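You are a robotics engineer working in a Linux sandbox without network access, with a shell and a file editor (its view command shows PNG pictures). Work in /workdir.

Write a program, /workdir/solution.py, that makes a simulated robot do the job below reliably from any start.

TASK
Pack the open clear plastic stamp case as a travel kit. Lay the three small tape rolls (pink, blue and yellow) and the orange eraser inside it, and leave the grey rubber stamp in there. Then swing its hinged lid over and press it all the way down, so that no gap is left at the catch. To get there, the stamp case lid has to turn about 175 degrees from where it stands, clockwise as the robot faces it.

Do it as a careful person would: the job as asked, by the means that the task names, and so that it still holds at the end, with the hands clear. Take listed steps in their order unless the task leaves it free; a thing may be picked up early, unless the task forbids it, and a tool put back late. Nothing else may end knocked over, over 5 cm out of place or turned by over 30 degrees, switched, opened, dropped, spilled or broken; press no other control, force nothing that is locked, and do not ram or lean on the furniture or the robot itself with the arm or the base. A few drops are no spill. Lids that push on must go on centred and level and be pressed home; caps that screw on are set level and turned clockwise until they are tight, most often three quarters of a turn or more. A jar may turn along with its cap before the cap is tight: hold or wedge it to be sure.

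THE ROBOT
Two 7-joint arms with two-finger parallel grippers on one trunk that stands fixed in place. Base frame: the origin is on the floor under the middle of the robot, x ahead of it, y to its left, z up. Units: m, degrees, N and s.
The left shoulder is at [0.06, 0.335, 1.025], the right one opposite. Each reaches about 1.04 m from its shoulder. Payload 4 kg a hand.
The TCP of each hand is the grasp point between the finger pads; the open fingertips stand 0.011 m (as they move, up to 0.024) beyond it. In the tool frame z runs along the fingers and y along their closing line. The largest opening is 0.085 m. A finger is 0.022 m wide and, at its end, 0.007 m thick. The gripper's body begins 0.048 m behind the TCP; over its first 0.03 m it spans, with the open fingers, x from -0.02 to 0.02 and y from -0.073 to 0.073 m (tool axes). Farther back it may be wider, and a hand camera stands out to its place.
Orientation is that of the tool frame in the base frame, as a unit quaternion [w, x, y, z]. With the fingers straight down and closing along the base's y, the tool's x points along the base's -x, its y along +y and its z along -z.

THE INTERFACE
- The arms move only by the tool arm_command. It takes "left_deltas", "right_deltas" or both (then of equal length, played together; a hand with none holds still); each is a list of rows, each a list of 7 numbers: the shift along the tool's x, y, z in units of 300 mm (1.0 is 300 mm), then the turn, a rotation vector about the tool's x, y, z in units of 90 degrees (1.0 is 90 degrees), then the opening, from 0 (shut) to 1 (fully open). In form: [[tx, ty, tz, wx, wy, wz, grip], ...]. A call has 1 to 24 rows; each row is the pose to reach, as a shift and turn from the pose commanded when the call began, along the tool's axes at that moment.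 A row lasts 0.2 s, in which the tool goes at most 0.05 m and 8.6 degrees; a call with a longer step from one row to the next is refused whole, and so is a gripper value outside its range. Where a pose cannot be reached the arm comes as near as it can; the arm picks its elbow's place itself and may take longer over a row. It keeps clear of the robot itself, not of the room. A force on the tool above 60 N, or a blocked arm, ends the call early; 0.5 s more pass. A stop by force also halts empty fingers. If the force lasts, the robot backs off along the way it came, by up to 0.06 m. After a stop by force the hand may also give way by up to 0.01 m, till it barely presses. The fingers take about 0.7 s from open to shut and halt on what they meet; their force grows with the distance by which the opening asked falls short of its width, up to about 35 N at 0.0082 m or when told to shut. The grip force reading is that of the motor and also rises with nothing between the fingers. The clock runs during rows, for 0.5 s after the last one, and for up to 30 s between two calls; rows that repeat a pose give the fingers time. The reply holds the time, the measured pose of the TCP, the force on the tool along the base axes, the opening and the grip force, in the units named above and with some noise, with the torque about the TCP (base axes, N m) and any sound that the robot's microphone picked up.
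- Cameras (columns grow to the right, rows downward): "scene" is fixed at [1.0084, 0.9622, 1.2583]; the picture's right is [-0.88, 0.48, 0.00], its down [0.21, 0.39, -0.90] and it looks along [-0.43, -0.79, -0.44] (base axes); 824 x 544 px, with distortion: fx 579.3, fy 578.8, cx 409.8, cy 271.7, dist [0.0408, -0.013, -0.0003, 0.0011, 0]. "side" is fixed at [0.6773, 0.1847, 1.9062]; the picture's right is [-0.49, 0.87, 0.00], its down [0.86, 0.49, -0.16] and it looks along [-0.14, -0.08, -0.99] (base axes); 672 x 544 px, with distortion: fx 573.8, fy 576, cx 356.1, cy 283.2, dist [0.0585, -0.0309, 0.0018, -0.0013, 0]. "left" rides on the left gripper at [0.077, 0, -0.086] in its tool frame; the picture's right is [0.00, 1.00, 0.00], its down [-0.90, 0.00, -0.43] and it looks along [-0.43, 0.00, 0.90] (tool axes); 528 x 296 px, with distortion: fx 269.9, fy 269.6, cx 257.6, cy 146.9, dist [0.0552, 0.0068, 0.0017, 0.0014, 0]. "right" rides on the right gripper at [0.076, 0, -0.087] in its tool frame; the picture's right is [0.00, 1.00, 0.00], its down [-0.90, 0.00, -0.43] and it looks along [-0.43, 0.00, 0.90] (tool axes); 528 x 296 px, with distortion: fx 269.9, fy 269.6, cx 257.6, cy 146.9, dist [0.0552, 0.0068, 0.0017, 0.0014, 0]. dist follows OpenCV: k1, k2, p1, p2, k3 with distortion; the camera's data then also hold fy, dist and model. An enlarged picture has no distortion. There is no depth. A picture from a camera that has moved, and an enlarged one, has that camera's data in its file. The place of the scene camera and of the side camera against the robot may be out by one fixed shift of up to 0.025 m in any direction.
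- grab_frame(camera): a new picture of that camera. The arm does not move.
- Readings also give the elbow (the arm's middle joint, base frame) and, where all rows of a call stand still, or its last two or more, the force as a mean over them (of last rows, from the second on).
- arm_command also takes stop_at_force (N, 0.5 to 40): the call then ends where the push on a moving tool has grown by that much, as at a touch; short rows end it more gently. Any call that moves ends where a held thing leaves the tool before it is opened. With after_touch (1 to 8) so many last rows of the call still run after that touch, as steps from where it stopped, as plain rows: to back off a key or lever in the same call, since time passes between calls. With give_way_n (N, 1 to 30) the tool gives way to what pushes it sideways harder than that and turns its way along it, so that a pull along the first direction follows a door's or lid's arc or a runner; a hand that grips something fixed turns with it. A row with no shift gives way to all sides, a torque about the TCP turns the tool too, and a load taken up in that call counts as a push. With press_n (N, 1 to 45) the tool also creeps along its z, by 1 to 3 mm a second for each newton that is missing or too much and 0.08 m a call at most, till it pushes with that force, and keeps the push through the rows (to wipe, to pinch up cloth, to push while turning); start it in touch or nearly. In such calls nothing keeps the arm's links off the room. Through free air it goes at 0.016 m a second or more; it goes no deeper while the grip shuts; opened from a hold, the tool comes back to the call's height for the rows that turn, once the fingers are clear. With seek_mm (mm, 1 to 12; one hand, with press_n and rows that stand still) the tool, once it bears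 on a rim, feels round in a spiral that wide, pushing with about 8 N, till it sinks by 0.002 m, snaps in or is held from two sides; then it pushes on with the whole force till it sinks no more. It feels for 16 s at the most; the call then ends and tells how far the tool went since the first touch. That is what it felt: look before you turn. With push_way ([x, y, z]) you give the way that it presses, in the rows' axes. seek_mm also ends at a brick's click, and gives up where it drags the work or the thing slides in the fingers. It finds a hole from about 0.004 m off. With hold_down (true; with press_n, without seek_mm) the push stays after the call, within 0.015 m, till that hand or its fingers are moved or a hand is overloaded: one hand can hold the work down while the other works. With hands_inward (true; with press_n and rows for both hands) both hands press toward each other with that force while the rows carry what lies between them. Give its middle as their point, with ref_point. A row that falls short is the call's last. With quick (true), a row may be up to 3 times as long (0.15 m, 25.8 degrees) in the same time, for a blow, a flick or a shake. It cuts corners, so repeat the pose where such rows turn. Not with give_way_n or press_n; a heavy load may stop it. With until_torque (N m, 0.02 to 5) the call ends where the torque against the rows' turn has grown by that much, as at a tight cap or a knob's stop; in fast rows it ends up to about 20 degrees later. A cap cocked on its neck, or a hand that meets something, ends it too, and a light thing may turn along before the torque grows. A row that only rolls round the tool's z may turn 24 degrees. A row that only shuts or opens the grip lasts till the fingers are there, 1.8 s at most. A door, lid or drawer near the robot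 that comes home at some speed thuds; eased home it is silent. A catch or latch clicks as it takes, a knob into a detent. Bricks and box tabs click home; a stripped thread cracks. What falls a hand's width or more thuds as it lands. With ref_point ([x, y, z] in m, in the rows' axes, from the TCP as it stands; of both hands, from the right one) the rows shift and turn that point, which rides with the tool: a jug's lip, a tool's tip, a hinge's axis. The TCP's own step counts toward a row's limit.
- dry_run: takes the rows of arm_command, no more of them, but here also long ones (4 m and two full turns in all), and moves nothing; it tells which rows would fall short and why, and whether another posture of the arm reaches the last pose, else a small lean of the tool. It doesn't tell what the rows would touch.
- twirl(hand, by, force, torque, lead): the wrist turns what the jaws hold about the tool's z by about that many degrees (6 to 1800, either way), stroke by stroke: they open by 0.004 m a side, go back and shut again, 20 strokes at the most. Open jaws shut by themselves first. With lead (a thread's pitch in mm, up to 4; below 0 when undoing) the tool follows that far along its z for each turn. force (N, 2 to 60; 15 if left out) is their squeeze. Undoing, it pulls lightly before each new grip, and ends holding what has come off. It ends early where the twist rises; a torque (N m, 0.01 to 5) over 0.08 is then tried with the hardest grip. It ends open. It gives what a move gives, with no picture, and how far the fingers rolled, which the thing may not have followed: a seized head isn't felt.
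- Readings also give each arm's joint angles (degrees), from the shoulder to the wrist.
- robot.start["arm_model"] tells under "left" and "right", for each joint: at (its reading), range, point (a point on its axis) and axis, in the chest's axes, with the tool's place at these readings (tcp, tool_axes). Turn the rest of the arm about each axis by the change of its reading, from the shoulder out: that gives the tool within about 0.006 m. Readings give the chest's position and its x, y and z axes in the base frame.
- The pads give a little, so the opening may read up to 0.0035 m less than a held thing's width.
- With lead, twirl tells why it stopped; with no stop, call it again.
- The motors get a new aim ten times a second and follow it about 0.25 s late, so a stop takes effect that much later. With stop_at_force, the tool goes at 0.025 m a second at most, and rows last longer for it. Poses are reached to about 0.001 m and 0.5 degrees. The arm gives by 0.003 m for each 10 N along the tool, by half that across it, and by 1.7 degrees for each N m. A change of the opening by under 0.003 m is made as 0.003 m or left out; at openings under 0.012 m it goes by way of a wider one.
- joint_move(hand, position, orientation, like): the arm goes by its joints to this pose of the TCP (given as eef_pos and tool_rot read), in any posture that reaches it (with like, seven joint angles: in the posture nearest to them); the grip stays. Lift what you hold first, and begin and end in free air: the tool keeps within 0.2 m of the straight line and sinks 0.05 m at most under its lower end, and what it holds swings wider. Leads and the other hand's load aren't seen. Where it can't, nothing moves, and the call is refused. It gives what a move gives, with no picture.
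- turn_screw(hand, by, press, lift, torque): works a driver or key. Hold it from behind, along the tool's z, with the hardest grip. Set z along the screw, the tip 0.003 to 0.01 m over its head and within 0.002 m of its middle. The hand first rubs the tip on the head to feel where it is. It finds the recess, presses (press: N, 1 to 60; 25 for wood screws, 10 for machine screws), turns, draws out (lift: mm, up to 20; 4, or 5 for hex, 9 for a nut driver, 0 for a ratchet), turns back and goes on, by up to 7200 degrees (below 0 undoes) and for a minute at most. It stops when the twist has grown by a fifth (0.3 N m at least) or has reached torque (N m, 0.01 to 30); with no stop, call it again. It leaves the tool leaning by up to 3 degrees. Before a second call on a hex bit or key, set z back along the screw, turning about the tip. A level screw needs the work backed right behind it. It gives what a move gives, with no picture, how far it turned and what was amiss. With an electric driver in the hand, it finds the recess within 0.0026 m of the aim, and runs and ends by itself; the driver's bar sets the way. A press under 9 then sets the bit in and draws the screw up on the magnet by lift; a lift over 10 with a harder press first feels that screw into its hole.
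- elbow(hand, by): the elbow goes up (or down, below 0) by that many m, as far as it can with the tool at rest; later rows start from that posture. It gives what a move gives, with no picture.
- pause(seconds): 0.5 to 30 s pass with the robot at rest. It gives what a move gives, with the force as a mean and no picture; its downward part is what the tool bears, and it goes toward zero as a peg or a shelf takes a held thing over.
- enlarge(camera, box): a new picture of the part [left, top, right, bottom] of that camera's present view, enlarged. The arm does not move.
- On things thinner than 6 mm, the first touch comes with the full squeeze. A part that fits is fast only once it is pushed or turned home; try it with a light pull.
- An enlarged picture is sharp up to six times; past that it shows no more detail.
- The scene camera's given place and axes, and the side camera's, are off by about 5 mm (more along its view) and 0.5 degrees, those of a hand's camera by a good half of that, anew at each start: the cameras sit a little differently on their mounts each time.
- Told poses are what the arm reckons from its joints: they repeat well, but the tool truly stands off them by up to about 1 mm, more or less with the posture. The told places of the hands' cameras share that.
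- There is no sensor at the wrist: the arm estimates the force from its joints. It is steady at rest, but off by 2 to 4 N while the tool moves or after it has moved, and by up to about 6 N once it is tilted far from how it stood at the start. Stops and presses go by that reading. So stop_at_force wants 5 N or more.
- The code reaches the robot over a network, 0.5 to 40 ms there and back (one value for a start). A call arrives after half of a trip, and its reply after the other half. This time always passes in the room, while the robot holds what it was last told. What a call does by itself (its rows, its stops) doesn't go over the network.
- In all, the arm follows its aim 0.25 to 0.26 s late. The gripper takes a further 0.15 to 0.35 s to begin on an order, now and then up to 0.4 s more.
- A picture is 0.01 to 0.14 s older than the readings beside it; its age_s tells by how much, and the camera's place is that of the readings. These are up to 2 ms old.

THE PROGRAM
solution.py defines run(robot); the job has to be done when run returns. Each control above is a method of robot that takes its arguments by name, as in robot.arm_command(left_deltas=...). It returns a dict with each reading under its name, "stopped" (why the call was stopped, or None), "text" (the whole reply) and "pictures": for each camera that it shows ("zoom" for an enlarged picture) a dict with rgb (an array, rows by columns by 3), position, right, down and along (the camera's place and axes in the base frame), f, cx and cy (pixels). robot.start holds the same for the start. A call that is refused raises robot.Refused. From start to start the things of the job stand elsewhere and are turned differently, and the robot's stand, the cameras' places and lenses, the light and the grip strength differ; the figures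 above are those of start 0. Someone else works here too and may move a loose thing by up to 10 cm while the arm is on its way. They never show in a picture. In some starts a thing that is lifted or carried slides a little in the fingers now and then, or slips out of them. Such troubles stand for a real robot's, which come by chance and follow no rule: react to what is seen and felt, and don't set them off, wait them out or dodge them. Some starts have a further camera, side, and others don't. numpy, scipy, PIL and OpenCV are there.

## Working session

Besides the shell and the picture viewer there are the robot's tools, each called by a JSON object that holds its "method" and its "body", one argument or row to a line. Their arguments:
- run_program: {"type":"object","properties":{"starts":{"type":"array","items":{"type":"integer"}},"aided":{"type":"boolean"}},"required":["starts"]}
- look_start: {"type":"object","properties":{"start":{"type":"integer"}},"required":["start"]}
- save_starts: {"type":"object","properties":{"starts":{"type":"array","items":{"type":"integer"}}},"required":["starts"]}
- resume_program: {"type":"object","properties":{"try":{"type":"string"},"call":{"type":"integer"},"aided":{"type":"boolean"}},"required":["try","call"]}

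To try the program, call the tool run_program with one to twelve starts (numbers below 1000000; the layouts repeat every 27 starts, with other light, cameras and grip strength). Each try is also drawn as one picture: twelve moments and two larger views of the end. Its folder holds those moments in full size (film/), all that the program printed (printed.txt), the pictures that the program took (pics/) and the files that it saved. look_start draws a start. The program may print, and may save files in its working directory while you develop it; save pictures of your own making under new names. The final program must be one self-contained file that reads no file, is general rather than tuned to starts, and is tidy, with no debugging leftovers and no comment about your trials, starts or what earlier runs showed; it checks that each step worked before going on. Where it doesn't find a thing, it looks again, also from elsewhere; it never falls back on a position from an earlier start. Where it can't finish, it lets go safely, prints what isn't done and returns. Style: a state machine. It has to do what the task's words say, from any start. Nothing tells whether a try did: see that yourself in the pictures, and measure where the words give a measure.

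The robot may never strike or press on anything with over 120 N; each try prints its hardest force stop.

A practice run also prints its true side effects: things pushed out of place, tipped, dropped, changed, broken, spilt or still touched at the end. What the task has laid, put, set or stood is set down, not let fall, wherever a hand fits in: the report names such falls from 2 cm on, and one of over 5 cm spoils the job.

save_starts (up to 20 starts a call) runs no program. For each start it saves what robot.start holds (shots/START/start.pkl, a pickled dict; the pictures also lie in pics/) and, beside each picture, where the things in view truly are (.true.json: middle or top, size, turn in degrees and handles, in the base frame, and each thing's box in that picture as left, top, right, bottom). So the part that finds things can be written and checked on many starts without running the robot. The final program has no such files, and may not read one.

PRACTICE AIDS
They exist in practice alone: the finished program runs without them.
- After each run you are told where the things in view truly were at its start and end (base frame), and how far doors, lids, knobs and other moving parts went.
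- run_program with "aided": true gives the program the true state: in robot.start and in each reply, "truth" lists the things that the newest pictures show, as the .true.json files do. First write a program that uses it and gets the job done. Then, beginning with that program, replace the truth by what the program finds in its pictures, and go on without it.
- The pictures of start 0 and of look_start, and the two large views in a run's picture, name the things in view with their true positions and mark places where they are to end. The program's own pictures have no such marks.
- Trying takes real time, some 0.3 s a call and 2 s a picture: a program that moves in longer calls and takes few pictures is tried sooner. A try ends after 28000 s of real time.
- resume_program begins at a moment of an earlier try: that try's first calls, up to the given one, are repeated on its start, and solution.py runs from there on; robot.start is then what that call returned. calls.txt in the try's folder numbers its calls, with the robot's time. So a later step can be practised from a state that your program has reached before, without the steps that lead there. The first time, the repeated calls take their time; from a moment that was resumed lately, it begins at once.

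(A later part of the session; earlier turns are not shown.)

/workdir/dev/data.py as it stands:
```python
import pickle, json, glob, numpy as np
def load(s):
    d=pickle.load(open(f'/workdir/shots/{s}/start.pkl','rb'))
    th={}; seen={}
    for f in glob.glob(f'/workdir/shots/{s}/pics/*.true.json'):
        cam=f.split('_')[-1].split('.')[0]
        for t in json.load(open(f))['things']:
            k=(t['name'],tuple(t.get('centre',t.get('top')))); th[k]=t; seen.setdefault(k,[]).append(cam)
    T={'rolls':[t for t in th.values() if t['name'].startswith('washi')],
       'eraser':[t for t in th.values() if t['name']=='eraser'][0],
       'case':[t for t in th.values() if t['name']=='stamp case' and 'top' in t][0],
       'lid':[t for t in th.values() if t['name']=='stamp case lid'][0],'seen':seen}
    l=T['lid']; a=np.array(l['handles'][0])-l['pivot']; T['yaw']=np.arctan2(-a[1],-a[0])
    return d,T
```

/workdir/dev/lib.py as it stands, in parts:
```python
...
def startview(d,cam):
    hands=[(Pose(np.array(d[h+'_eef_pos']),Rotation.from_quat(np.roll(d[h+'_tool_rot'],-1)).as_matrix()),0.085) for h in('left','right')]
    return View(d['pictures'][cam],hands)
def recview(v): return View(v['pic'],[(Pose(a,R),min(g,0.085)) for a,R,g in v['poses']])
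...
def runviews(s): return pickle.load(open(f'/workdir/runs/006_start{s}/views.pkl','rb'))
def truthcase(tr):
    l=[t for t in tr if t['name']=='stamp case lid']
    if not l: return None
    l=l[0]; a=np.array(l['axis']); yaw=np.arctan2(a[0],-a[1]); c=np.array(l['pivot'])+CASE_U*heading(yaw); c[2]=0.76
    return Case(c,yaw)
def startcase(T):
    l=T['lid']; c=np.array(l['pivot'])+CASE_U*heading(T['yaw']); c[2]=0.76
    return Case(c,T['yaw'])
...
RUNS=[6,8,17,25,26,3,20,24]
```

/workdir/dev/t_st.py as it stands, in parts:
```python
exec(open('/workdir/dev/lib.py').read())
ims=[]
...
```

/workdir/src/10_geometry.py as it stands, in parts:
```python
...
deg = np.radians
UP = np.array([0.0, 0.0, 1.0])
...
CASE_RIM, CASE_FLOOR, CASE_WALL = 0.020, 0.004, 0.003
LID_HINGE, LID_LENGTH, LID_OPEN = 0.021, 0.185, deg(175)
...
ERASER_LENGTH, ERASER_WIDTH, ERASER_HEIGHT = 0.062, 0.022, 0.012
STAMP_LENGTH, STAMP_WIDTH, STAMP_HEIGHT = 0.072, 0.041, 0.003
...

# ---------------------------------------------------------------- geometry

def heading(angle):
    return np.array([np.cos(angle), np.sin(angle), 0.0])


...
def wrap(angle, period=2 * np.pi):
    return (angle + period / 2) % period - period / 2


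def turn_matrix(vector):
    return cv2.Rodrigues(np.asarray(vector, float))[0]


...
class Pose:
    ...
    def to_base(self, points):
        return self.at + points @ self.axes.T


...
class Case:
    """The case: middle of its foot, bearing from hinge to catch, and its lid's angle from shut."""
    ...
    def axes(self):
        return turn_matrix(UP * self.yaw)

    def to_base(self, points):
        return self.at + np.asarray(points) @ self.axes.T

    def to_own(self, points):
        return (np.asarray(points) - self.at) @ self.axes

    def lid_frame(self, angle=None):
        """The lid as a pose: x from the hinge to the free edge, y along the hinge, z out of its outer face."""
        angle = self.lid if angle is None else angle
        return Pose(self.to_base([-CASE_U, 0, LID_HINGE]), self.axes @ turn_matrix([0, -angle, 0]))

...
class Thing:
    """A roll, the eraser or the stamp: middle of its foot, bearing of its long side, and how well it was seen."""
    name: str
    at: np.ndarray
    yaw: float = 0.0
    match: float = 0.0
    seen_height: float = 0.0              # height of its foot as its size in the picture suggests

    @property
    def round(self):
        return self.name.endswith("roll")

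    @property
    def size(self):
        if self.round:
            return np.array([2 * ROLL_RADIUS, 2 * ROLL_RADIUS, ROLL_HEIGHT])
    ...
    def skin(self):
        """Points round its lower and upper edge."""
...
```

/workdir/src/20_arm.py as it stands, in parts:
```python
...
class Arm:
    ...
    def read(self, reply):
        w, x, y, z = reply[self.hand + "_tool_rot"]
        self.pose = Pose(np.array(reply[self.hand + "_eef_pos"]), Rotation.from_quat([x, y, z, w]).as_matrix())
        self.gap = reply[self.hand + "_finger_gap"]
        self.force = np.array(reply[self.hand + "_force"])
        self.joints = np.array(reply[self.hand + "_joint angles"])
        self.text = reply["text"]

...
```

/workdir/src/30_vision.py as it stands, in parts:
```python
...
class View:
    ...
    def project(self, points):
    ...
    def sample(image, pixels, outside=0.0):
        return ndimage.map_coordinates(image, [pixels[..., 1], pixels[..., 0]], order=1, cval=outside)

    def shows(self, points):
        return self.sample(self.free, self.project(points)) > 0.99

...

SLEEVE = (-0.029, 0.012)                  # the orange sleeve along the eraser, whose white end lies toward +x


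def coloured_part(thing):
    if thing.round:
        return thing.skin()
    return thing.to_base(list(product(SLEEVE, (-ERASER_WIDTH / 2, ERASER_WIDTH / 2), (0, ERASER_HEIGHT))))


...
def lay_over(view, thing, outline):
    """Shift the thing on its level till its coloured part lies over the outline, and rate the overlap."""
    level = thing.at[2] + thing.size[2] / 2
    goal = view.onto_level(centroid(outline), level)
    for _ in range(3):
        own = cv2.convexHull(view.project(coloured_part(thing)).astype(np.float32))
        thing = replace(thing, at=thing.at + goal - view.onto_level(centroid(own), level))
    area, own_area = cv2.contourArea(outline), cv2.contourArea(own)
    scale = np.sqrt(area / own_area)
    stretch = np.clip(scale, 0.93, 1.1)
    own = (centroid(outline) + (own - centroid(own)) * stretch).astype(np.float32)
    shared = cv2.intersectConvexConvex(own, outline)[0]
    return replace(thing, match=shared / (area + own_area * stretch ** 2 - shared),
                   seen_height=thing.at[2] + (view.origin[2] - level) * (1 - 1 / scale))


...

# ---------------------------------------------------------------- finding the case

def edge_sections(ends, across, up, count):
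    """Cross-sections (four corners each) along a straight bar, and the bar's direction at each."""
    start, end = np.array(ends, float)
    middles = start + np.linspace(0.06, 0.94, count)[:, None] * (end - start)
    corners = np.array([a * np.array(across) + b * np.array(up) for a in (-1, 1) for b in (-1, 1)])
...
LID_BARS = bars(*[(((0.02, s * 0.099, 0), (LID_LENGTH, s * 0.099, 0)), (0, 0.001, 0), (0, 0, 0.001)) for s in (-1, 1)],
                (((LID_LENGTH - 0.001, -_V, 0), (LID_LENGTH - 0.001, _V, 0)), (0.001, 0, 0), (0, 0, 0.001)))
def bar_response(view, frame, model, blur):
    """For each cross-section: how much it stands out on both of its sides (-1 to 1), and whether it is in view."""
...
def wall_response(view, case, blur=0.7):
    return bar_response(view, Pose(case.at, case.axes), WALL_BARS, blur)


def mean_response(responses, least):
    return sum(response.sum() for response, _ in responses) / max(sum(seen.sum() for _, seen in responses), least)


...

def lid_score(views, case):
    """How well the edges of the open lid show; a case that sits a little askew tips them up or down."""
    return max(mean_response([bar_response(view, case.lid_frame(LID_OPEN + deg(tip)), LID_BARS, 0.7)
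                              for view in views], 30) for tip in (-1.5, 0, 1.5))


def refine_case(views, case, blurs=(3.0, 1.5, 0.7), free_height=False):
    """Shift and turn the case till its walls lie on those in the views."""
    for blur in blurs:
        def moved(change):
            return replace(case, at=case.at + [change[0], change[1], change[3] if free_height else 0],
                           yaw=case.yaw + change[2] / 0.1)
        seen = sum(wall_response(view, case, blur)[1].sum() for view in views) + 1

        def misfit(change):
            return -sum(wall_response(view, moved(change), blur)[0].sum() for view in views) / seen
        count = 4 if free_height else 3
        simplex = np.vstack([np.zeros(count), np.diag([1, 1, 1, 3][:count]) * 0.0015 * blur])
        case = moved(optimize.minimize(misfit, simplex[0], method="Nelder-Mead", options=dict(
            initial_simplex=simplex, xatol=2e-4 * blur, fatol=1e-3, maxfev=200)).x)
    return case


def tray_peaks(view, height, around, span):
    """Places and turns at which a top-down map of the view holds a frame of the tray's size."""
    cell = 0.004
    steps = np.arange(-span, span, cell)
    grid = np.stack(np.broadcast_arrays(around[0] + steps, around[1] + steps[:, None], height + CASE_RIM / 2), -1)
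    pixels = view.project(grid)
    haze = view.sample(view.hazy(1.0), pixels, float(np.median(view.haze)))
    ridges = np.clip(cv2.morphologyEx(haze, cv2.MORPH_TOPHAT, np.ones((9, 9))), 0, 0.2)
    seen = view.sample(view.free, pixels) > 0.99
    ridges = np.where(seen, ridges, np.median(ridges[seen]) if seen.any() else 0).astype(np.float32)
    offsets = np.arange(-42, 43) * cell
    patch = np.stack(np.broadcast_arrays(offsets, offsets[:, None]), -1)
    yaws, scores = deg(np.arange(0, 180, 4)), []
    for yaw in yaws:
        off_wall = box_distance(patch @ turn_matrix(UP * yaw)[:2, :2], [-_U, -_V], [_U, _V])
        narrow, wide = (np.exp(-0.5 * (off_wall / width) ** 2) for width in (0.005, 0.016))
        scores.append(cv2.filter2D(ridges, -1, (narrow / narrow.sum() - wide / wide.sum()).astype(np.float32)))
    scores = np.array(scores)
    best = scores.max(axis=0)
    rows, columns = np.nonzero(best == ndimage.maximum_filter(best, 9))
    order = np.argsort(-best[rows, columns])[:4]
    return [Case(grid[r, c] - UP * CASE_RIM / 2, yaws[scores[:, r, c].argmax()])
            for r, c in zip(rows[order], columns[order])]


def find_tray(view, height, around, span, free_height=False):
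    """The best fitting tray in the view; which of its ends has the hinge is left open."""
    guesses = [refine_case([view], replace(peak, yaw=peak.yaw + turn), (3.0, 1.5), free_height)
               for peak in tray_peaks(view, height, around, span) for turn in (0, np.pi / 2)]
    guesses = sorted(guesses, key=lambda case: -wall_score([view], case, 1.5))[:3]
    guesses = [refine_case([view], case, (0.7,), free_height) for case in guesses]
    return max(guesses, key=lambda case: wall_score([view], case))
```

View /workdir/pics/m_er.png

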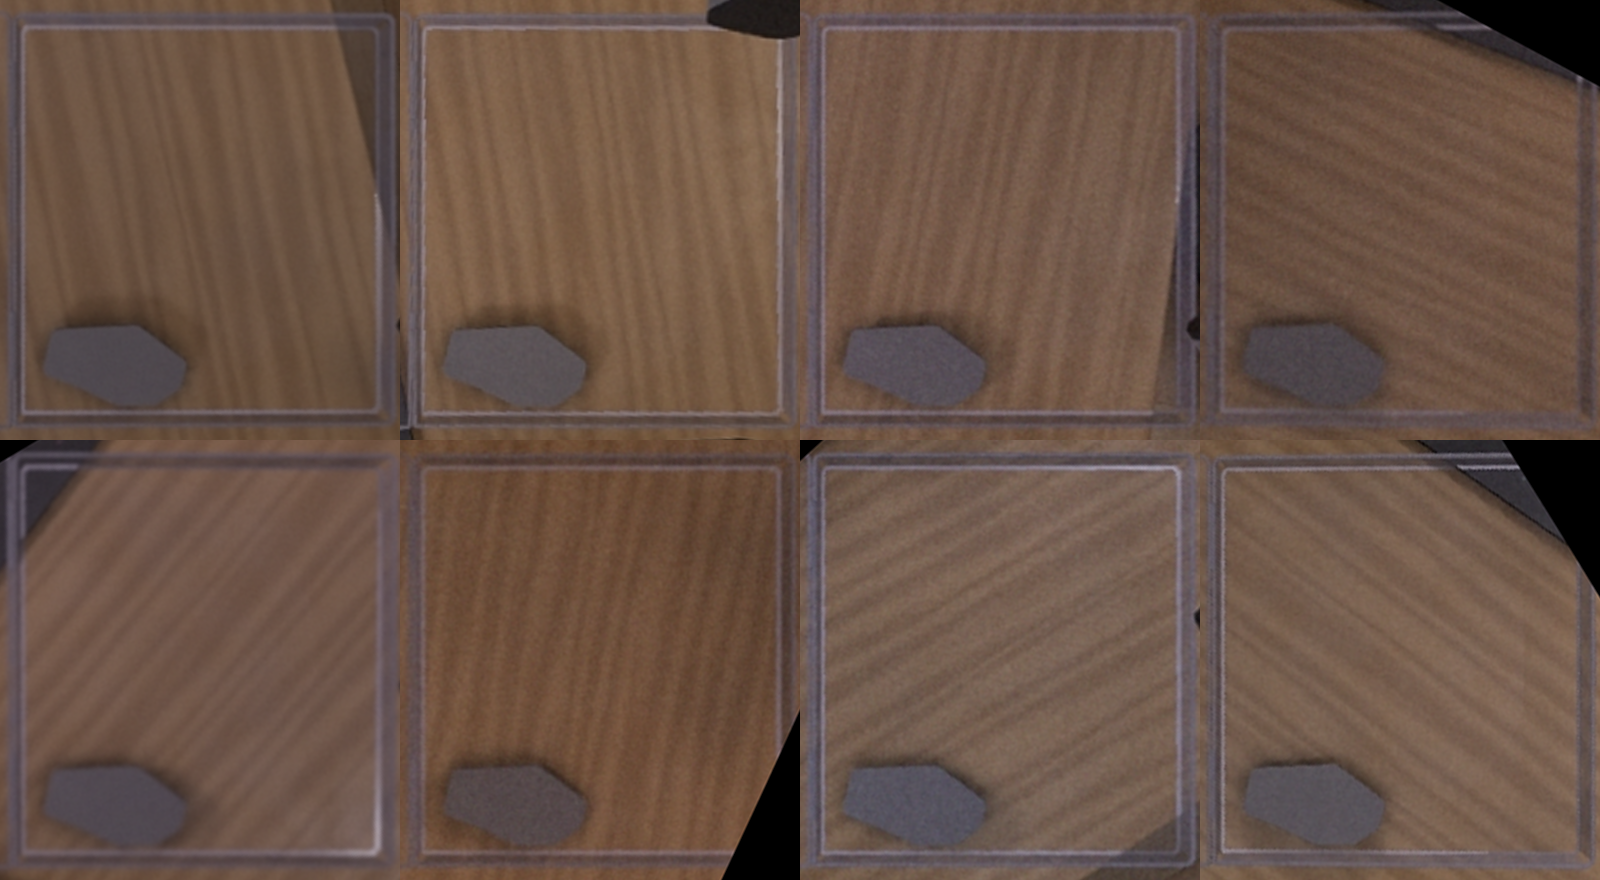

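```bash
cd /workdir; python3 - <<'EOF'
s=open('src/30_vision.py').read()
s=s.replace("SLEEVE = (-0.029, 0.012)                  #","SLEEVE = (-0.0295, 0.008)                 #")
s=s.replace('''def coloured_part(thing):
    if thing.round:
        return thing.skin()
    return thing.to_base(list(product(SLEEVE, (-ERASER_WIDTH / 2, ERASER_WIDTH / 2), (0, ERASER_HEIGHT))))
''','''def coloured_part(view, thing):
    if thing.round:
        return thing.skin()
    sides = (-ERASER_WIDTH / 2, ERASER_WIDTH / 2)
    facing = np.clip((view.origin - thing.at) @ heading(thing.yaw + np.pi / 2), *sides)
    flank = list(product(SLEEVE, [facing], [0])) if facing in sides else []
    return thing.to_base(list(product(SLEEVE, sides, [ERASER_HEIGHT])) + flank)
''')
s=s.replace("coloured_part(thing)).astype","coloured_part(view, thing)).astype")
s=s.replace('''    return replace(thing, match=shared / (area + own_area * stretch ** 2 - shared),
                   seen_height=thing.at[2] + (view.origin[2] - level) * (1 - 1 / scale))''','''    return replace(thing, match=shared / (area + own_area * stretch ** 2 - shared))''')
i=s.index('def lid_score'); j=s.index('def refine_case')
s=s[:i]+'''def lid_score(view, case):
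    """How well the edges of the open lid show; a case that sits a little askew tips them up or down."""
    frames = [case.lid_frame(LID_OPEN + deg(tip)) for tip in (-3, -1.5, 0, 1.5, 3)]
    return max(mean_response(*bar_response(view, frame, LID_BARS, 0.7), 24) for frame in frames)


'''+s[j:]
i=s.index('def mean_response'); j=s.index('def lid_score')
s=s[:i]+'''def mean_response(response, seen, least):
    return response.sum() / max(seen.sum(), least)


def wall_score(view, case, blur=0.7):
    return mean_response(*wall_response(view, case, blur), 64)


'''+s[j:]
i=s.index('def refine_case'); j=s.index('def tray_peaks')
s=s[:i]+'''def refine_case(view, case, blurs=(3.0, 1.5, 0.7)):
    """Shift and turn the case till its walls lie on those in the view; its height takes up errors of scale."""
    for blur in blurs:
        def moved(change):
            return replace(case, at=case.at + change[:3], yaw=case.yaw + change[3] / 0.1)
        seen = wall_response(view, case, blur)[1].sum() + 1

        def misfit(change):
            return -wall_response(view, moved(change), blur)[0].sum() / seen
        simplex = np.vstack([np.zeros(4), np.diag([1, 1, 3, 1]) * 0.0015 * blur])
        case = moved(optimize.minimize(misfit, simplex[0], method="Nelder-Mead", options=dict(
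            initial_simplex=simplex, xatol=2e-4 * blur, fatol=1e-3, maxfev=200)).x)
    return case


'''+s[j:]
i=s.index('def find_tray')
s=s[:i]+'''def find_tray(view, around, span):
    """The tray that fits the view best, or None. Which of its ends has the hinge is left open."""
    guesses = [refine_case(view, replace(peak, yaw=peak.yaw + turn), (3.0, 1.5))
               for peak in tray_peaks(view, around, span) for turn in (0, np.pi / 2)]
    guesses = sorted(guesses, key=lambda case: -wall_score(view, case, 1.5))[:3]
    tray = max((refine_case(view, case, (0.7,)) for case in guesses), key=lambda case: wall_score(view, case))
    return tray if wall_score(view, tray) > WALLS_SEEN and abs(tray.at[2] - around[2]) < 0.06 else None


def with_hinge(view, tray):
    """The tray turned so that its open lid lies on edges in the view, or None if no lid shows."""
    ends = [tray, replace(tray, yaw=tray.yaw + np.pi)]
    scores = [lid_score(view, end) for end in ends]
    return ends[int(np.argmax(scores))] if max(scores) - max(min(scores), 0) > LID_SEEN else None


def find_stamp(view, case):
    """The grey stamp on the tray's floor, or None."""
    cell = 0.003
    u, v = np.arange(-_U, _U, cell), np.arange(-_V, _V, cell)
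    floor = case.to_base(np.stack(np.broadcast_arrays(u, v[:, None], CASE_FLOOR + STAMP_HEIGHT), -1))
    off_grey = ((view.redder + 0.17) / 0.12) ** 2 + ((view.yellower + 0.3) / 0.15) ** 2 + ((view.lighter + 0.1) / 0.3) ** 2
    grey = view.sample(np.exp(-off_grey) * view.free, view.project(floor))
    offsets = np.arange(-15, 16) * cell
    patch = np.stack(np.broadcast_arrays(offsets, offsets[:, None]), -1)
    best = None
    for yaw in deg(np.arange(0, 180, 10)):
        spread = np.linalg.norm(patch @ turn_matrix(UP * yaw)[:2, :2] / [STAMP_LENGTH / 2, STAMP_WIDTH / 2], axis=-1)
        body, fringe = spread < 0.95, (spread > 1.05) & (spread < 1.3)
        score = cv2.filter2D(grey, -1, body / body.sum() - 0.6 * fringe / fringe.sum(), borderType=cv2.BORDER_CONSTANT)
        peak = np.unravel_index(score.argmax(), score.shape)
        if score[peak] > (best.match if best else 0.35):
            best = Thing("stamp", floor[peak] - UP * STAMP_HEIGHT, case.yaw + yaw, float(score[peak]))
    return best
'''
s=s.replace("def tray_peaks(view, height, around, span):","def tray_peaks(view, around, span):").replace("around[1] + steps[:, None], height + CASE_RIM / 2)","around[1] + steps[:, None], around[2] + CASE_RIM / 2)")
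s=s.replace('''# ---------------------------------------------------------------- finding the case

''','''# ---------------------------------------------------------------- finding the case

WALLS_SEEN, LID_SEEN = 0.5, 0.15          # scores from which walls and lid edges count as seen


''')
open('src/30_vision.py','w').write(s)
s=open('src/10_geometry.py').read()
s=s.replace("    seen_height: float = 0.0              # height of its foot as its size in the picture suggests\n","")
open('src/10_geometry.py','w').write(s)
EOF
cat > dev/t_case.py <<'EOF'
exec(open('/workdir/dev/lib.py').read())
WALLS_SEEN=0
def rep(V,tc):
    c=find_tray(V,np.array([0.55,0,0.75]),0.75)
    if c is None: return ' --------------------------'
    h=with_hinge(V,c); e=np.linalg.norm((c.at-tc.at)[:2])*1000
    st=find_stamp(V,h) if h else None
    return f" {wall_score(V,c):.2f} e{e:3.0f} z{(c.at[2]-0.76)*1000:3.0f} "+(f"y{np.degrees(wrap(h.yaw-tc.yaw)):4.0f} l{lid_score(V,h):.2f}" if h else "no hinge   ")+(f" s{st.match:.2f}/{np.linalg.norm(h.to_own(st.at)[:2]-[-0.043,-0.074])*1000:2.0f}" if st else " s-------")
if sys.argv[1]=='runs':
  for s in RUNS:
    R=runviews(s); tc=truthcase(R['start']['truth'])
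    print(s,*[v['tag'][0]+rep(recview(v),tc)+' |' for v in R['views'] if v['tag'] in('case','survey','watch')])
else:
  for s in map(int,sys.argv[1:]):
    d,T=load(s); tc=startcase(T)
    print(s,*[cam[:2]+rep(startview(d,cam),tc)[:27]+' |' for cam in('scene','side','left','right')],flush=True)
EOF
python3 dev/t_case.py runs > /tmp/a.txt & python3 dev/t_case.py $(seq 0 26) > /tmp/b.txt; wait; cat /tmp/a.txt /tmp/b.txt
```

```text
6 w 0.42 e 12 z -2 y  -1 l0.18 s0.53/ 4 | s 0.91 e  2 z  7 y   0 l0.35 s0.85/ 3 | c 0.92 e  1 z  7 y   0 l0.56 s0.90/ 3 | w 0.46 e  3 z-10 no hinge    s------- |
8 w 0.43 e 10 z-13 no hinge    s------- | s 0.90 e  5 z -3 y   0 l0.70 s0.84/ 3 | c 0.92 e  4 z -3 y  -0 l0.33 s0.88/ 3 | w 0.52 e  4 z-12 y   0 l0.32 s0.62/10 |
17 w 0.42 e 58 z-29 no hinge    s------- | s 0.83 e  5 z  6 no hinge    s------- | c 0.91 e  5 z  6 y   0 l0.45 s0.89/ 3 | w 0.11 e508 z-15 no hinge    s------- |
25 w 0.40 e435 z-26 y -24 l0.29 s------- | s 0.78 e  1 z 10 y   0 l0.39 s0.85/ 3 | c 0.80 e  2 z 11 y   0 l0.38 s0.83/ 2 | w 0.39 e  6 z  9 no hinge    s------- |
26 w -------------------------- | s 0.71 e  3 z  8 y   0 l0.48 s0.86/ 3 | c 0.77 e  3 z  7 y   0 l0.56 s0.87/ 3 | w 0.45 e 45 z-24 no hinge    s------- |
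3 w 0.55 e 94 z-57 no hinge    s------- | s 0.88 e  2 z  4 y  -0 l0.64 s0.87/ 3 | c 0.68 e 15 z-19 no hinge    s------- | w 0.60 e  5 z -8 y  -0 l0.40 s0.71/ 3 |
20 w 0.55 e 65 z-38 no hinge    s------- | s 0.86 e  6 z  4 y  -0 l0.48 s0.87/ 3 | c 0.90 e  5 z  3 y  -0 l0.61 s0.89/ 3 | w 0.51 e  2 z  6 no hinge    s------- |
24 w 0.30 e745 z-64 no hinge    s------- | s 0.75 e  2 z  2 y   0 l0.49 s0.87/ 2 | c 0.85 e  2 z  2 no hinge    s------- | w 0.41 e  1 z  1 y   0 l0.29 s0.66/ 4 |
0 sc 0.84 e  6 z  5 y   0 l0.34 | si 0.84 e 13 z 17 y   0 l0.48 | le 0.60 e 11 z  8 no hinge    | ri -------------------------- |
1 sc 0.88 e 17 z 16 y   0 l0.34 | si 0.82 e 15 z  8 y   1 l0.29 | le 0.53 e 33 z-59 no hinge    | ri 0.29 e127 z-64 no hinge    |
2 sc 0.77 e 11 z  5 y  -0 l0.17 | si 0.84 e 22 z 12 y   0 l0.25 | le 0.55 e  5 z  3 y   0 l0.20 | ri 0.56 e  4 z  2 no hinge    |
3 sc 0.70 e 13 z -7 y  -0 l0.42 | si 0.77 e  8 z  8 y  -0 l0.65 | le 0.71 e 47 z-65 no hinge    | ri 0.49 e178 z-10 no hinge    |
4 sc 0.68 e 37 z  0 no hinge    | si 0.85 e 14 z 15 y  -0 l0.53 | le 0.64 e  4 z  7 no hinge    | ri 0.59 e 13 z 35 no hinge    |
5 sc 0.68 e 30 z 15 y   1 l0.33 | si 0.78 e 14 z  4 y  -0 l0.62 | le 0.68 e  3 z -1 y   0 l0.51 | ri -------------------------- |
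6 sc 0.87 e 21 z 14 y   0 l0.61 | si 0.77 e 15 z 17 y  -0 l0.25 | le 0.57 e  2 z -4 no hinge    | ri 0.27 e405 z -6 no hinge    |
7 sc 0.78 e 18 z 15 y  -0 l0.53 | si 0.66 e 19 z  6 y   0 l0.30 | le 0.47 e  6 z  2 no hinge    | ri 0.32 e440 z-11 no hinge    |
8 sc 0.77 e 17 z 11 no hinge    | si 0.88 e 18 z 12 y   0 l0.35 | le 0.60 e  3 z -0 y   0 l0.33 | ri 0.42 e  6 z-19 no hinge    |
9 sc 0.42 e 18 z  6 no hinge    | si 0.88 e 15 z  9 y   0 l0.37 | le 0.61 e  4 z  3 y  -0 l0.26 | ri 0.12 e925 z-35 no hinge    |
10 sc 0.69 e  9 z -3 y   0 l0.35 | si 0.83 e 17 z 12 y   0 l0.63 | le 0.69 e  4 z  8 y  -0 l0.30 | ri 0.51 e188 z  9 no hinge    |
11 sc 0.60 e 10 z  4 y  -0 l0.27 | si 0.64 e 10 z -1 y   0 l0.44 | le 0.53 e 16 z-29 no hinge    | ri -------------------------- |
12 sc 0.79 e  7 z 13 y  -1 l0.21 | si 0.80 e 12 z 16 y  -0 l0.38 | le 0.69 e  6 z  2 y  -0 l0.37 | ri 0.52 e178 z -0 no hinge    |
13 sc 0.47 e 26 z 17 y   1 l0.26 | si 0.86 e 24 z 10 y   0 l0.64 | le 0.61 e  5 z  0 y   0 l0.42 | ri 0.17 e178 z 15 no hinge    |
14 sc 0.78 e 14 z 14 y  -0 l0.32 | si 0.84 e 14 z 15 y   0 l0.44 | le 0.51 e 28 z-54 no hinge    | ri 0.33 e 17 z-34 no hinge    |
15 sc 0.59 e 52 z-41 no hinge    | si 0.59 e 20 z 13 y   0 l0.49 | le 0.47 e163 z-48 no hinge    | ri 0.34 e157 z-20 no hinge    |
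16 sc 0.74 e 17 z  3 y  -0 l0.16 | si 0.81 e 11 z 12 y   0 l0.57 | le 0.48 e189 z 46 no hinge    | ri 0.34 e373 z-54 no hinge    |
17 sc 0.57 e 48 z -9 no hinge    | si 0.83 e 18 z  6 y   0 l0.30 | le 0.79 e  2 z -0 y  -0 l0.35 | ri 0.78 e  5 z  7 no hinge    |
18 sc 0.73 e 16 z  8 y  -0 l0.48 | si 0.87 e 10 z 13 y   0 l0.38 | le 0.56 e  1 z  5 y  -0 l0.18 | ri 0.62 e  9 z-17 y  -1 l0.17 |
19 sc 0.47 e 37 z  3 y   0 l0.19 | si 0.82 e 22 z  9 y   0 l0.37 | le 0.59 e  6 z  2 y   1 l0.42 | ri 0.64 e 10 z-36 no hinge    |
20 sc 0.68 e 27 z 11 y   0 l0.19 | si 0.67 e 20 z 10 y  -0 l0.26 | le 0.63 e  5 z 10 y   0 l0.21 | ri 0.67 e  6 z  2 y  -0 l0.23 |
21 sc 0.82 e 21 z  5 y   0 l0.59 | si 0.87 e 11 z 16 y  -0 l0.63 | le 0.56 e 17 z-23 no hinge    | ri 0.46 e 18 z-33 no hinge    |
22 sc 0.59 e 17 z 32 y  -0 l0.18 | si 0.79 e  9 z 11 y  -0 l0.51 | le 0.54 e  5 z-20 no hinge    | ri 0.53 e  7 z  3 y  -0 l0.22 |
23 sc 0.65 e 16 z  6 y  -0 l0.50 | si 0.78 e 16 z  6 y  -0 l0.45 | le 0.58 e 49 z-61 no hinge    | ri 0.13 e838 z 18 no hinge    |
24 sc 0.62 e 16 z  5 y  -1 l0.48 | si 0.73 e 15 z 10 y   0 l0.52 | le 0.44 e175 z-10 no hinge    | ri -------------------------- |
25 sc 0.42 e 22 z -4 no hinge    | si 0.86 e 14 z 17 y  -0 l0.44 | le 0.52 e  7 z 11 y   1 l0.24 | ri 0.22 e208 z-14 no hinge    |
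26 sc 0.65 e 20 z -0 no hinge    | si 0.78 e 21 z 19 y   0 l0.57 | le 0.40 e  8 z  4 no hinge    | ri 0.39 e 27 z 46 no hinge    |
```

```bash
cd /workdir; python3 - <<'EOF'
s=open('src/30_vision.py').read()
s=s.replace('''            return replace(case, at=case.at + change[:3], yaw=case.yaw + change[3] / 0.1)
''','''            sight = view.origin - case.at
            return replace(case, at=case.at + change[:3] * [1, 1, 0] + change[2] * sight / sight[2],
                           yaw=case.yaw + change[3] / 0.1)
''')
i=s.index('def find_tray'); j=s.index('def with_hinge')
s=s[:i]+'''def find_tray(view, around, span):
    """The tray that fits the view best, or None. Which of its ends has the hinge is left open."""
    rough = max((refine_case(view, peak, (3.0, 1.5)) for peak in tray_peaks(view, around, span)),
                key=lambda case: wall_score(view, case, 1.5))
    sight = (view.origin - rough.at) / (view.origin - rough.at)[2]
    heights = (rough.at[2], around[2] - 0.01, around[2] + 0.02)
    tray = max((refine_case(view, Case(rough.at + (height - rough.at[2]) * sight, rough.yaw + turn))
                for height in heights for turn in (0, np.pi / 2)), key=lambda case: wall_score(view, case))
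    return tray if wall_score(view, tray) > WALLS_SEEN and abs(tray.at[2] - around[2]) < 0.06 else None


'''+s[j:]
s=s.replace('''    frames = [case.lid_frame(LID_OPEN + deg(tip)) for tip in (-3, -1.5, 0, 1.5, 3)]
    return max(mean_response(*bar_response(view, frame, LID_BARS, 0.7), 24) for frame in frames)
''','''    frames = [replace(case, yaw=case.yaw + deg(turn)).lid_frame(LID_OPEN + deg(tip))
              for tip in (-3, -1.5, 0, 1.5, 3) for turn in (-0.5, 0, 0.5)]
    responses, seen = zip(*(bar_response(view, frame, LID_BARS, 0.7) for frame in frames))
    edges = np.reshape(responses, (len(frames), 3, -1)).sum(axis=2).max(axis=0)
    return mean_response(edges, seen[len(frames) // 2], 24)
''')
open('src/30_vision.py','w').write(s)
s=open('dev/t_case.py').read()
s=s.replace('''f" {wall_score(V,c):.2f} e{e:3.0f} z{(c.at[2]-0.76)*1000:3.0f} "+(f"y{np.degrees(wrap(h.yaw-tc.yaw)):4.0f} l{lid_score(V,h):.2f}" if h else "no hinge   ")''','''f" {wall_score(V,c):.2f} e{e:3.0f}/{np.linalg.norm((c.at-V.axes[2]*(c.at[2]-0.76)/V.axes[2][2]-tc.at)[:2])*1000:3.0f} z{(c.at[2]-0.76)*1000:3.0f} "+(f"l{lid_score(V,replace(c,yaw=tc.yaw+wrap(c.yaw-tc.yaw,np.pi))):.2f}/{lid_score(V,replace(c,yaw=np.pi+tc.yaw+wrap(c.yaw-tc.yaw,np.pi))):5.2f}")''').replace("[:27]","[:31]").replace(",'watch')","),").replace("),])",")])")
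open('dev/t_case.py','w').write(s)
EOF
python3 dev/t_case.py runs > /tmp/a.txt & python3 dev/t_case.py $(seq 0 26) > /tmp/b.txt; wait; cat /tmp/a.txt /tmp/b.txt
```

```text
6 s 0.91 e  2/  3 z  7 l0.37/ 0.00 s0.85/ 3 | c 0.92 e  1/  1 z  7 l0.56/ 0.00 s0.90/ 3 |
8 s 0.90 e  5/  5 z -3 l0.75/-0.01 s0.84/ 3 | c 0.92 e  4/  4 z -3 l0.34/ 0.00 s0.88/ 3 |
17 s 0.83 e  5/  4 z  7 l0.14/-0.05 s------- | c 0.91 e  5/  4 z  6 l0.45/ 0.01 s0.89/ 3 |
25 s 0.78 e  1/  1 z 10 l0.48/ 0.00 s0.85/ 3 | c 0.80 e  2/  1 z 10 l0.85/-0.01 s0.84/ 3 |
26 s 0.71 e  3/  4 z  8 l0.52/-0.05 s0.86/ 3 | c 0.77 e  3/  2 z  7 l0.58/-0.03 s0.87/ 3 |
3 s 0.88 e  2/  3 z  4 l0.76/-0.03 s0.87/ 3 | c 0.68 e 15/ 15 z-19 l0.01/ 0.02 s------- |
20 s 0.86 e  6/  5 z  4 l0.51/-0.02 s0.87/ 3 | c 0.90 e  5/  5 z  3 l0.61/ 0.00 s0.89/ 2 |
24 s 0.75 e  2/  2 z  2 l0.65/-0.04 s0.87/ 2 | c 0.85 e  2/  2 z  2 l0.61/ 0.01 s0.88/ 3 |
0 sc 0.84 e  6/ 13 z  5 l0.44/-0.01 | si 0.84 e 13/ 15 z 17 l0.51/-0.01 | le 0.60 e 11/  8 z  8 l0.10/ 0.04 | ri -------------------------- |
1 sc 0.68 e 81/ 37 z-23 l-0.03/-0.0 | si 0.82 e 15/ 18 z  7 l0.36/-0.06 | le 0.56 e  6/  3 z  6 l0.54/-0.06 | ri -------------------------- |
2 sc 0.77 e 11/ 33 z  5 l0.32/-0.03 | si 0.84 e 22/ 18 z 12 l0.36/-0.03 | le 0.56 e  5/  4 z  4 l0.34/-0.04 | ri 0.56 e  4/  3 z  2 l0.17/ 0.04 |
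3 sc 0.70 e 13/ 20 z -7 l0.51/-0.07 | si 0.77 e  8/  7 z  8 l0.69/-0.09 | le 0.69 e 16/  6 z-23 l0.21/-0.09 | ri 0.53 e161/185 z-50 l-0.01/ 0.0 |
4 sc 0.70 e 22/ 37 z 16 l0.43/-0.01 | si 0.85 e 14/ 16 z 15 l0.58/-0.06 | le 0.60 e 13/ 17 z 40 l-0.03/-0.0 | ri 0.59 e 13/ 24 z 35 l-0.08/ 0.0 |
5 sc 0.68 e 30/ 36 z 15 l0.54/-0.04 | si 0.78 e 14/ 13 z  4 l0.69/-0.11 | le 0.68 e  4/  4 z -1 l0.72/-0.01 | ri -------------------------- |
6 sc 0.87 e 21/ 38 z 13 l0.69/-0.03 | si 0.77 e 15/ 12 z 17 l0.32/-0.03 | le 0.58 e  3/  4 z -1 l0.00/ 0.00 | ri 0.30 e381/382 z-67 l-0.01/ 0.0 |
7 sc 0.78 e 18/ 43 z 15 l0.55/ 0.00 | si 0.66 e 19/ 18 z  6 l0.32/ 0.01 | le 0.47 e  5/  5 z  1 l0.09/ 0.03 | ri 0.33 e433/434 z-12 l-0.04/ 0.0 |
8 sc 0.77 e 17/ 12 z 11 l0.31/-0.04 | si 0.88 e 18/ 19 z 12 l0.43/-0.06 | le 0.60 e  3/  3 z -0 l0.36/-0.02 | ri 0.46 e 28/ 24 z 32 l-0.06/-0.0 |
9 sc 0.35 e273/388 z-42 l-0.05/-0.0 | si 0.88 e 15/ 15 z  9 l0.43/-0.03 | le 0.61 e  4/  3 z  3 l0.27/-0.05 | ri 0.12 e925/929 z-35 l0.11/ 0.11 |
10 sc 0.69 e  9/  9 z -3 l0.49/-0.04 | si 0.83 e 17/ 20 z 12 l0.67/-0.06 | le 0.69 e  4/  1 z  8 l0.36/-0.04 | ri 0.51 e188/186 z  9 l-0.05/-0.1 |
11 sc 0.60 e  8/  7 z  3 l0.33/-0.01 | si 0.64 e 10/  9 z -1 l0.47/ 0.00 | le 0.50 e  8/  6 z  5 l0.31/ 0.07 | ri 0.08 e826/842 z-66 l-0.05/-0.0 |
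12 sc 0.79 e  7/ 38 z 13 l0.63/-0.05 | si 0.80 e 12/ 17 z 17 l0.59/-0.04 | le 0.69 e  6/  5 z  2 l0.73/-0.06 | ri 0.52 e178/178 z -0 l-0.04/-0.0 |
13 sc 0.47 e 26/ 28 z 17 l0.34/-0.04 | si 0.86 e 24/ 24 z 10 l0.65/-0.05 | le 0.49 e 62/ 29 z-69 l-0.01/-0.0 | ri 0.15 e174/171 z 10 l0.00/ 0.04 |
14 sc 0.78 e 15/ 29 z 15 l0.56/-0.04 | si 0.84 e 14/ 15 z 15 l0.46/-0.03 | le 0.56 e  3/  1 z  6 l0.03/-0.02 | ri 0.34 e 20/ 13 z-31 l-0.02/ 0.0 |
15 sc 0.84 e 19/  8 z 11 l0.61/-0.02 | si 0.59 e 20/ 19 z 13 l0.56/-0.04 | le 0.43 e 14/ 10 z 20 l0.00/-0.02 | ri 0.35 e162/168 z-13 l0.01/-0.00 |
16 sc 0.74 e 17/  7 z  3 l0.27/-0.08 | si 0.81 e 11/  8 z 12 l0.63/-0.08 | le 0.45 e 53/ 22 z-69 l0.15/-0.12 | ri 0.34 e373/377 z-52 l0.00/-0.22 |
17 sc 0.73 e 12/ 50 z 14 l0.57/-0.06 | si 0.83 e 18/ 16 z  6 l0.35/-0.03 | le 0.80 e  1/  1 z  1 l0.49/-0.03 | ri 0.78 e  5/  4 z  7 l0.16/-0.01 |
18 sc 0.73 e 16/ 31 z  8 l0.54/-0.03 | si 0.87 e 10/ 13 z 13 l0.42/-0.02 | le 0.56 e  1/  3 z  5 l0.23/ 0.01 | ri 0.68 e  3/  3 z  5 l0.33/-0.08 |
19 sc 0.47 e 37/ 30 z  3 l0.27/-0.04 | si 0.82 e 22/ 22 z  9 l0.41/-0.05 | le 0.59 e  6/  7 z  2 l0.42/-0.05 | ri 0.64 e 10/  8 z-36 l0.00/-0.07 |
20 sc 0.68 e 27/ 20 z 11 l0.35/-0.04 | si 0.67 e 20/ 21 z 10 l0.32/-0.04 | le 0.63 e  5/  8 z 10 l0.30/ 0.00 | ri 0.67 e  6/  5 z  2 l0.29/-0.03 |
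21 sc 0.82 e 21/ 25 z  5 l0.66/ 0.10 | si 0.87 e 11/ 15 z 16 l0.66/-0.05 | le 0.56 e 17/  6 z-23 l0.07/ 0.03 | ri 0.40 e  3/  3 z  1 l0.40/ 0.02 |
22 sc 0.59 e 17/ 76 z 32 l0.40/-0.03 | si 0.79 e  9/ 13 z 11 l0.56/-0.03 | le 0.54 e  5/  7 z-21 l0.41/-0.02 | ri 0.53 e  5/  5 z  1 l0.47/-0.07 |
23 sc 0.65 e 16/ 30 z  6 l0.51/-0.01 | si 0.78 e 16/ 19 z  6 l0.55/-0.05 | le 0.64 e  6/  6 z  2 l0.66/ 0.01 | ri 0.14 e836/841 z 30 l0.00/ 0.00 |
24 sc 0.62 e 16/ 15 z  5 l0.53/-0.04 | si 0.73 e 15/ 14 z 10 l0.57/-0.02 | le 0.44 e175/178 z-10 l-0.05/ 0.0 | ri -------------------------- |
25 sc 0.51 e 52/ 39 z 26 l0.24/-0.03 | si 0.86 e 14/ 12 z 16 l0.56/-0.05 | le 0.52 e  7/  3 z 11 l0.29/ 0.01 | ri 0.23 e194/193 z  6 l-0.01/ 0.0 |
26 sc 0.65 e 20/ 19 z -1 l0.69/-0.06 | si 0.78 e 21/ 22 z 19 l0.61/-0.05 | le 0.40 e  8/  6 z  4 l0.13/-0.09 | ri 0.39 e 27/  5 z 46 l-0.07/-0.0 |
```

```bash
cd /workdir; python3 - <<'EOF'
s=open('src/30_vision.py').read()
i=s.index('def find_tray'); j=s.index('def with_hinge')
s=s[:i]+'''def find_tray(view, around, span):
    """The tray that fits the view best, or None. Which of its ends has the hinge is left open."""
    shifts = np.array([(0, 0, 0), (1, 1, 0), (1, -1, 0), (-1, 1, 0), (-1, -1, 0)]) * 0.006
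    guesses = [Case(peak.to_base(shift), peak.yaw + turn)
               for peak in tray_peaks(view, around, span) for shift in shifts for turn in (0, np.pi / 2)]
    for blurs, kept in (((3.0,), 8), ((1.5, 0.7), 1)):
        guesses = [refine_case(view, guess, blurs) for guess in guesses]
        guesses = sorted(guesses, key=lambda guess: -wall_score(view, guess, blurs[-1]))[:kept]
    tray = guesses[0]
    return tray if wall_score(view, tray) > WALLS_SEEN and abs(tray.at[2] - around[2]) < 0.06 else None


'''+s[j:]
s=s.replace("order = np.argsort(-best[rows, columns])[:4]","order = np.argsort(-best[rows, columns])[:3]")
open('src/30_vision.py','w').write(s)
EOF
time python3 dev/t_case.py runs > /tmp/a.txt & python3 dev/t_case.py $(seq 0 26) > /tmp/b.txt; wait; cat /tmp/a.txt; cut -c1-34,72-106 /tmp/b.txt | paste - -
```

```text
6 s 0.91 e  2/  3 z  7 l0.37/ 0.00 s0.85/ 3 | c 0.92 e  1/  1 z  7 l0.56/ 0.00 s0.90/ 3 |
8 s 0.90 e  5/  5 z -3 l0.75/-0.01 s0.84/ 3 | c 0.92 e  4/  4 z -3 l0.34/ 0.00 s0.88/ 3 |
17 s 0.83 e  5/  4 z  6 l0.14/-0.05 s------- | c 0.91 e  5/  4 z  6 l0.45/ 0.01 s0.89/ 3 |
25 s 0.78 e  1/  1 z 10 l0.48/ 0.00 s0.85/ 2 | c 0.80 e  2/  1 z 11 l0.77/-0.00 s0.83/ 2 |
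26 s 0.71 e  3/  4 z  8 l0.52/-0.05 s0.86/ 3 | c 0.77 e  3/  2 z  7 l0.58/-0.03 s0.87/ 3 |
3 s 0.88 e  2/  3 z  4 l0.76/-0.03 s0.87/ 3 | c 0.92 e  3/  3 z  4 l0.43/ 0.01 s0.87/ 3 |
20 s 0.86 e  6/  5 z  4 l0.51/-0.02 s0.87/ 3 | c 0.90 e  5/  5 z  3 l0.61/ 0.01 s0.89/ 2 |
24 s 0.75 e  2/  2 z  2 l0.65/-0.03 s0.87/ 3 | c 0.85 e  2/  2 z  2 l0.61/ 0.01 s0.88/ 3 |
0 sc 0.84 e  6/ 13 z  5 l0.44/-0.0 | le 0.60 e 11/  8 z  8 l0.10/ 0.0	1 sc 0.88 e 17/ 49 z 16 l0.42/-0.0 | le 0.56 e  6/  3 z  6 l0.54/-0.0
2 sc 0.77 e 11/ 33 z  5 l0.32/-0.0 | le 0.56 e  5/  4 z  5 l0.36/-0.0	3 sc 0.70 e 13/ 20 z -7 l0.51/-0.0 | le 0.71 e 46/ 15 z-65 l0.05/ 0.0
4 sc 0.70 e 22/ 37 z 16 l0.42/-0.0 | le 0.64 e  4/  2 z  7 l0.48/-0.0	5 sc 0.68 e 30/ 36 z 15 l0.54/-0.0 | le 0.68 e  4/  4 z -1 l0.72/-0.0
6 sc 0.87 e 21/ 38 z 13 l0.69/-0.0 | le -------------------------- | 	7 sc 0.78 e 18/ 43 z 15 l0.54/ 0.0 | le 0.47 e  5/  5 z  0 l0.09/ 0.0
8 sc 0.77 e 30/ 22 z-25 l-0.05/-0. | le 0.60 e  3/  3 z -0 l0.36/-0.0	9 sc 0.36 e275/358 z-29 l-0.02/-0. | le 0.61 e  4/  3 z  3 l0.27/-0.0
10 sc 0.69 e  9/  9 z -3 l0.49/-0.6 | le 0.69 e  4/  1 z  8 l0.36/-0.	11 sc -------------------------- |le 0.52 e 17/ 18 z-32 l0.00/ 0.00 |
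12 sc 0.79 e  7/ 38 z 13 l0.63/-0.4 | le 0.69 e  6/  5 z  2 l0.73/-0.	13 sc 0.47 e 26/ 28 z 17 l0.34/-0.5 | le 0.49 e 62/ 29 z-69 l-0.01/-0
14 sc 0.78 e 15/ 29 z 15 l0.56/-0.3 | le 0.56 e  3/  0 z  6 l0.03/-0.	15 sc 0.84 e 19/  8 z 11 l0.61/-0.4 | le 0.43 e 14/ 11 z 20 l0.00/-0.
16 sc 0.74 e 17/  7 z  3 l0.27/-0.8 | le 0.45 e 53/ 22 z-69 l0.15/-0.	17 sc 0.73 e 12/ 50 z 14 l0.56/-0.3 | le 0.80 e  1/  1 z  1 l0.49/-0.
18 sc 0.73 e 16/ 31 z  8 l0.54/-0.3 | le 0.56 e  1/  3 z  5 l0.23/ 0.	19 sc 0.47 e 37/ 30 z  3 l0.27/-0.5 | le 0.59 e  6/  7 z  2 l0.43/-0.
20 sc 0.68 e 27/ 20 z 11 l0.35/-0.4 | le 0.63 e  5/  8 z 10 l0.30/ 0.	21 sc 0.82 e 21/ 25 z  5 l0.67/ 0.5 | le 0.56 e 17/  6 z-23 l0.08/ 0.
22 sc 0.59 e 17/ 76 z 32 l0.40/-0.3 | le 0.54 e  5/  7 z-21 l0.41/-0.	23 sc 0.65 e 16/ 30 z  6 l0.51/-0.5 | le 0.64 e  6/  6 z  2 l0.67/ 0.
24 sc 0.38 e 45/ 48 z 21 l-0.04/-02 | le 0.34 e 44/ 29 z-32 l-0.08/-0	25 sc 0.51 e 52/ 39 z 26 l0.24/-0.5 | le 0.52 e  7/  3 z 11 l0.29/ 0.
26 sc 0.65 e 20/ 19 z -1 l0.68/-0.5 | le 0.40 e  8/  6 z  4 l0.13/-0.	
real	0m14.807s
user	0m14.517s
sys	0m0.200s
```

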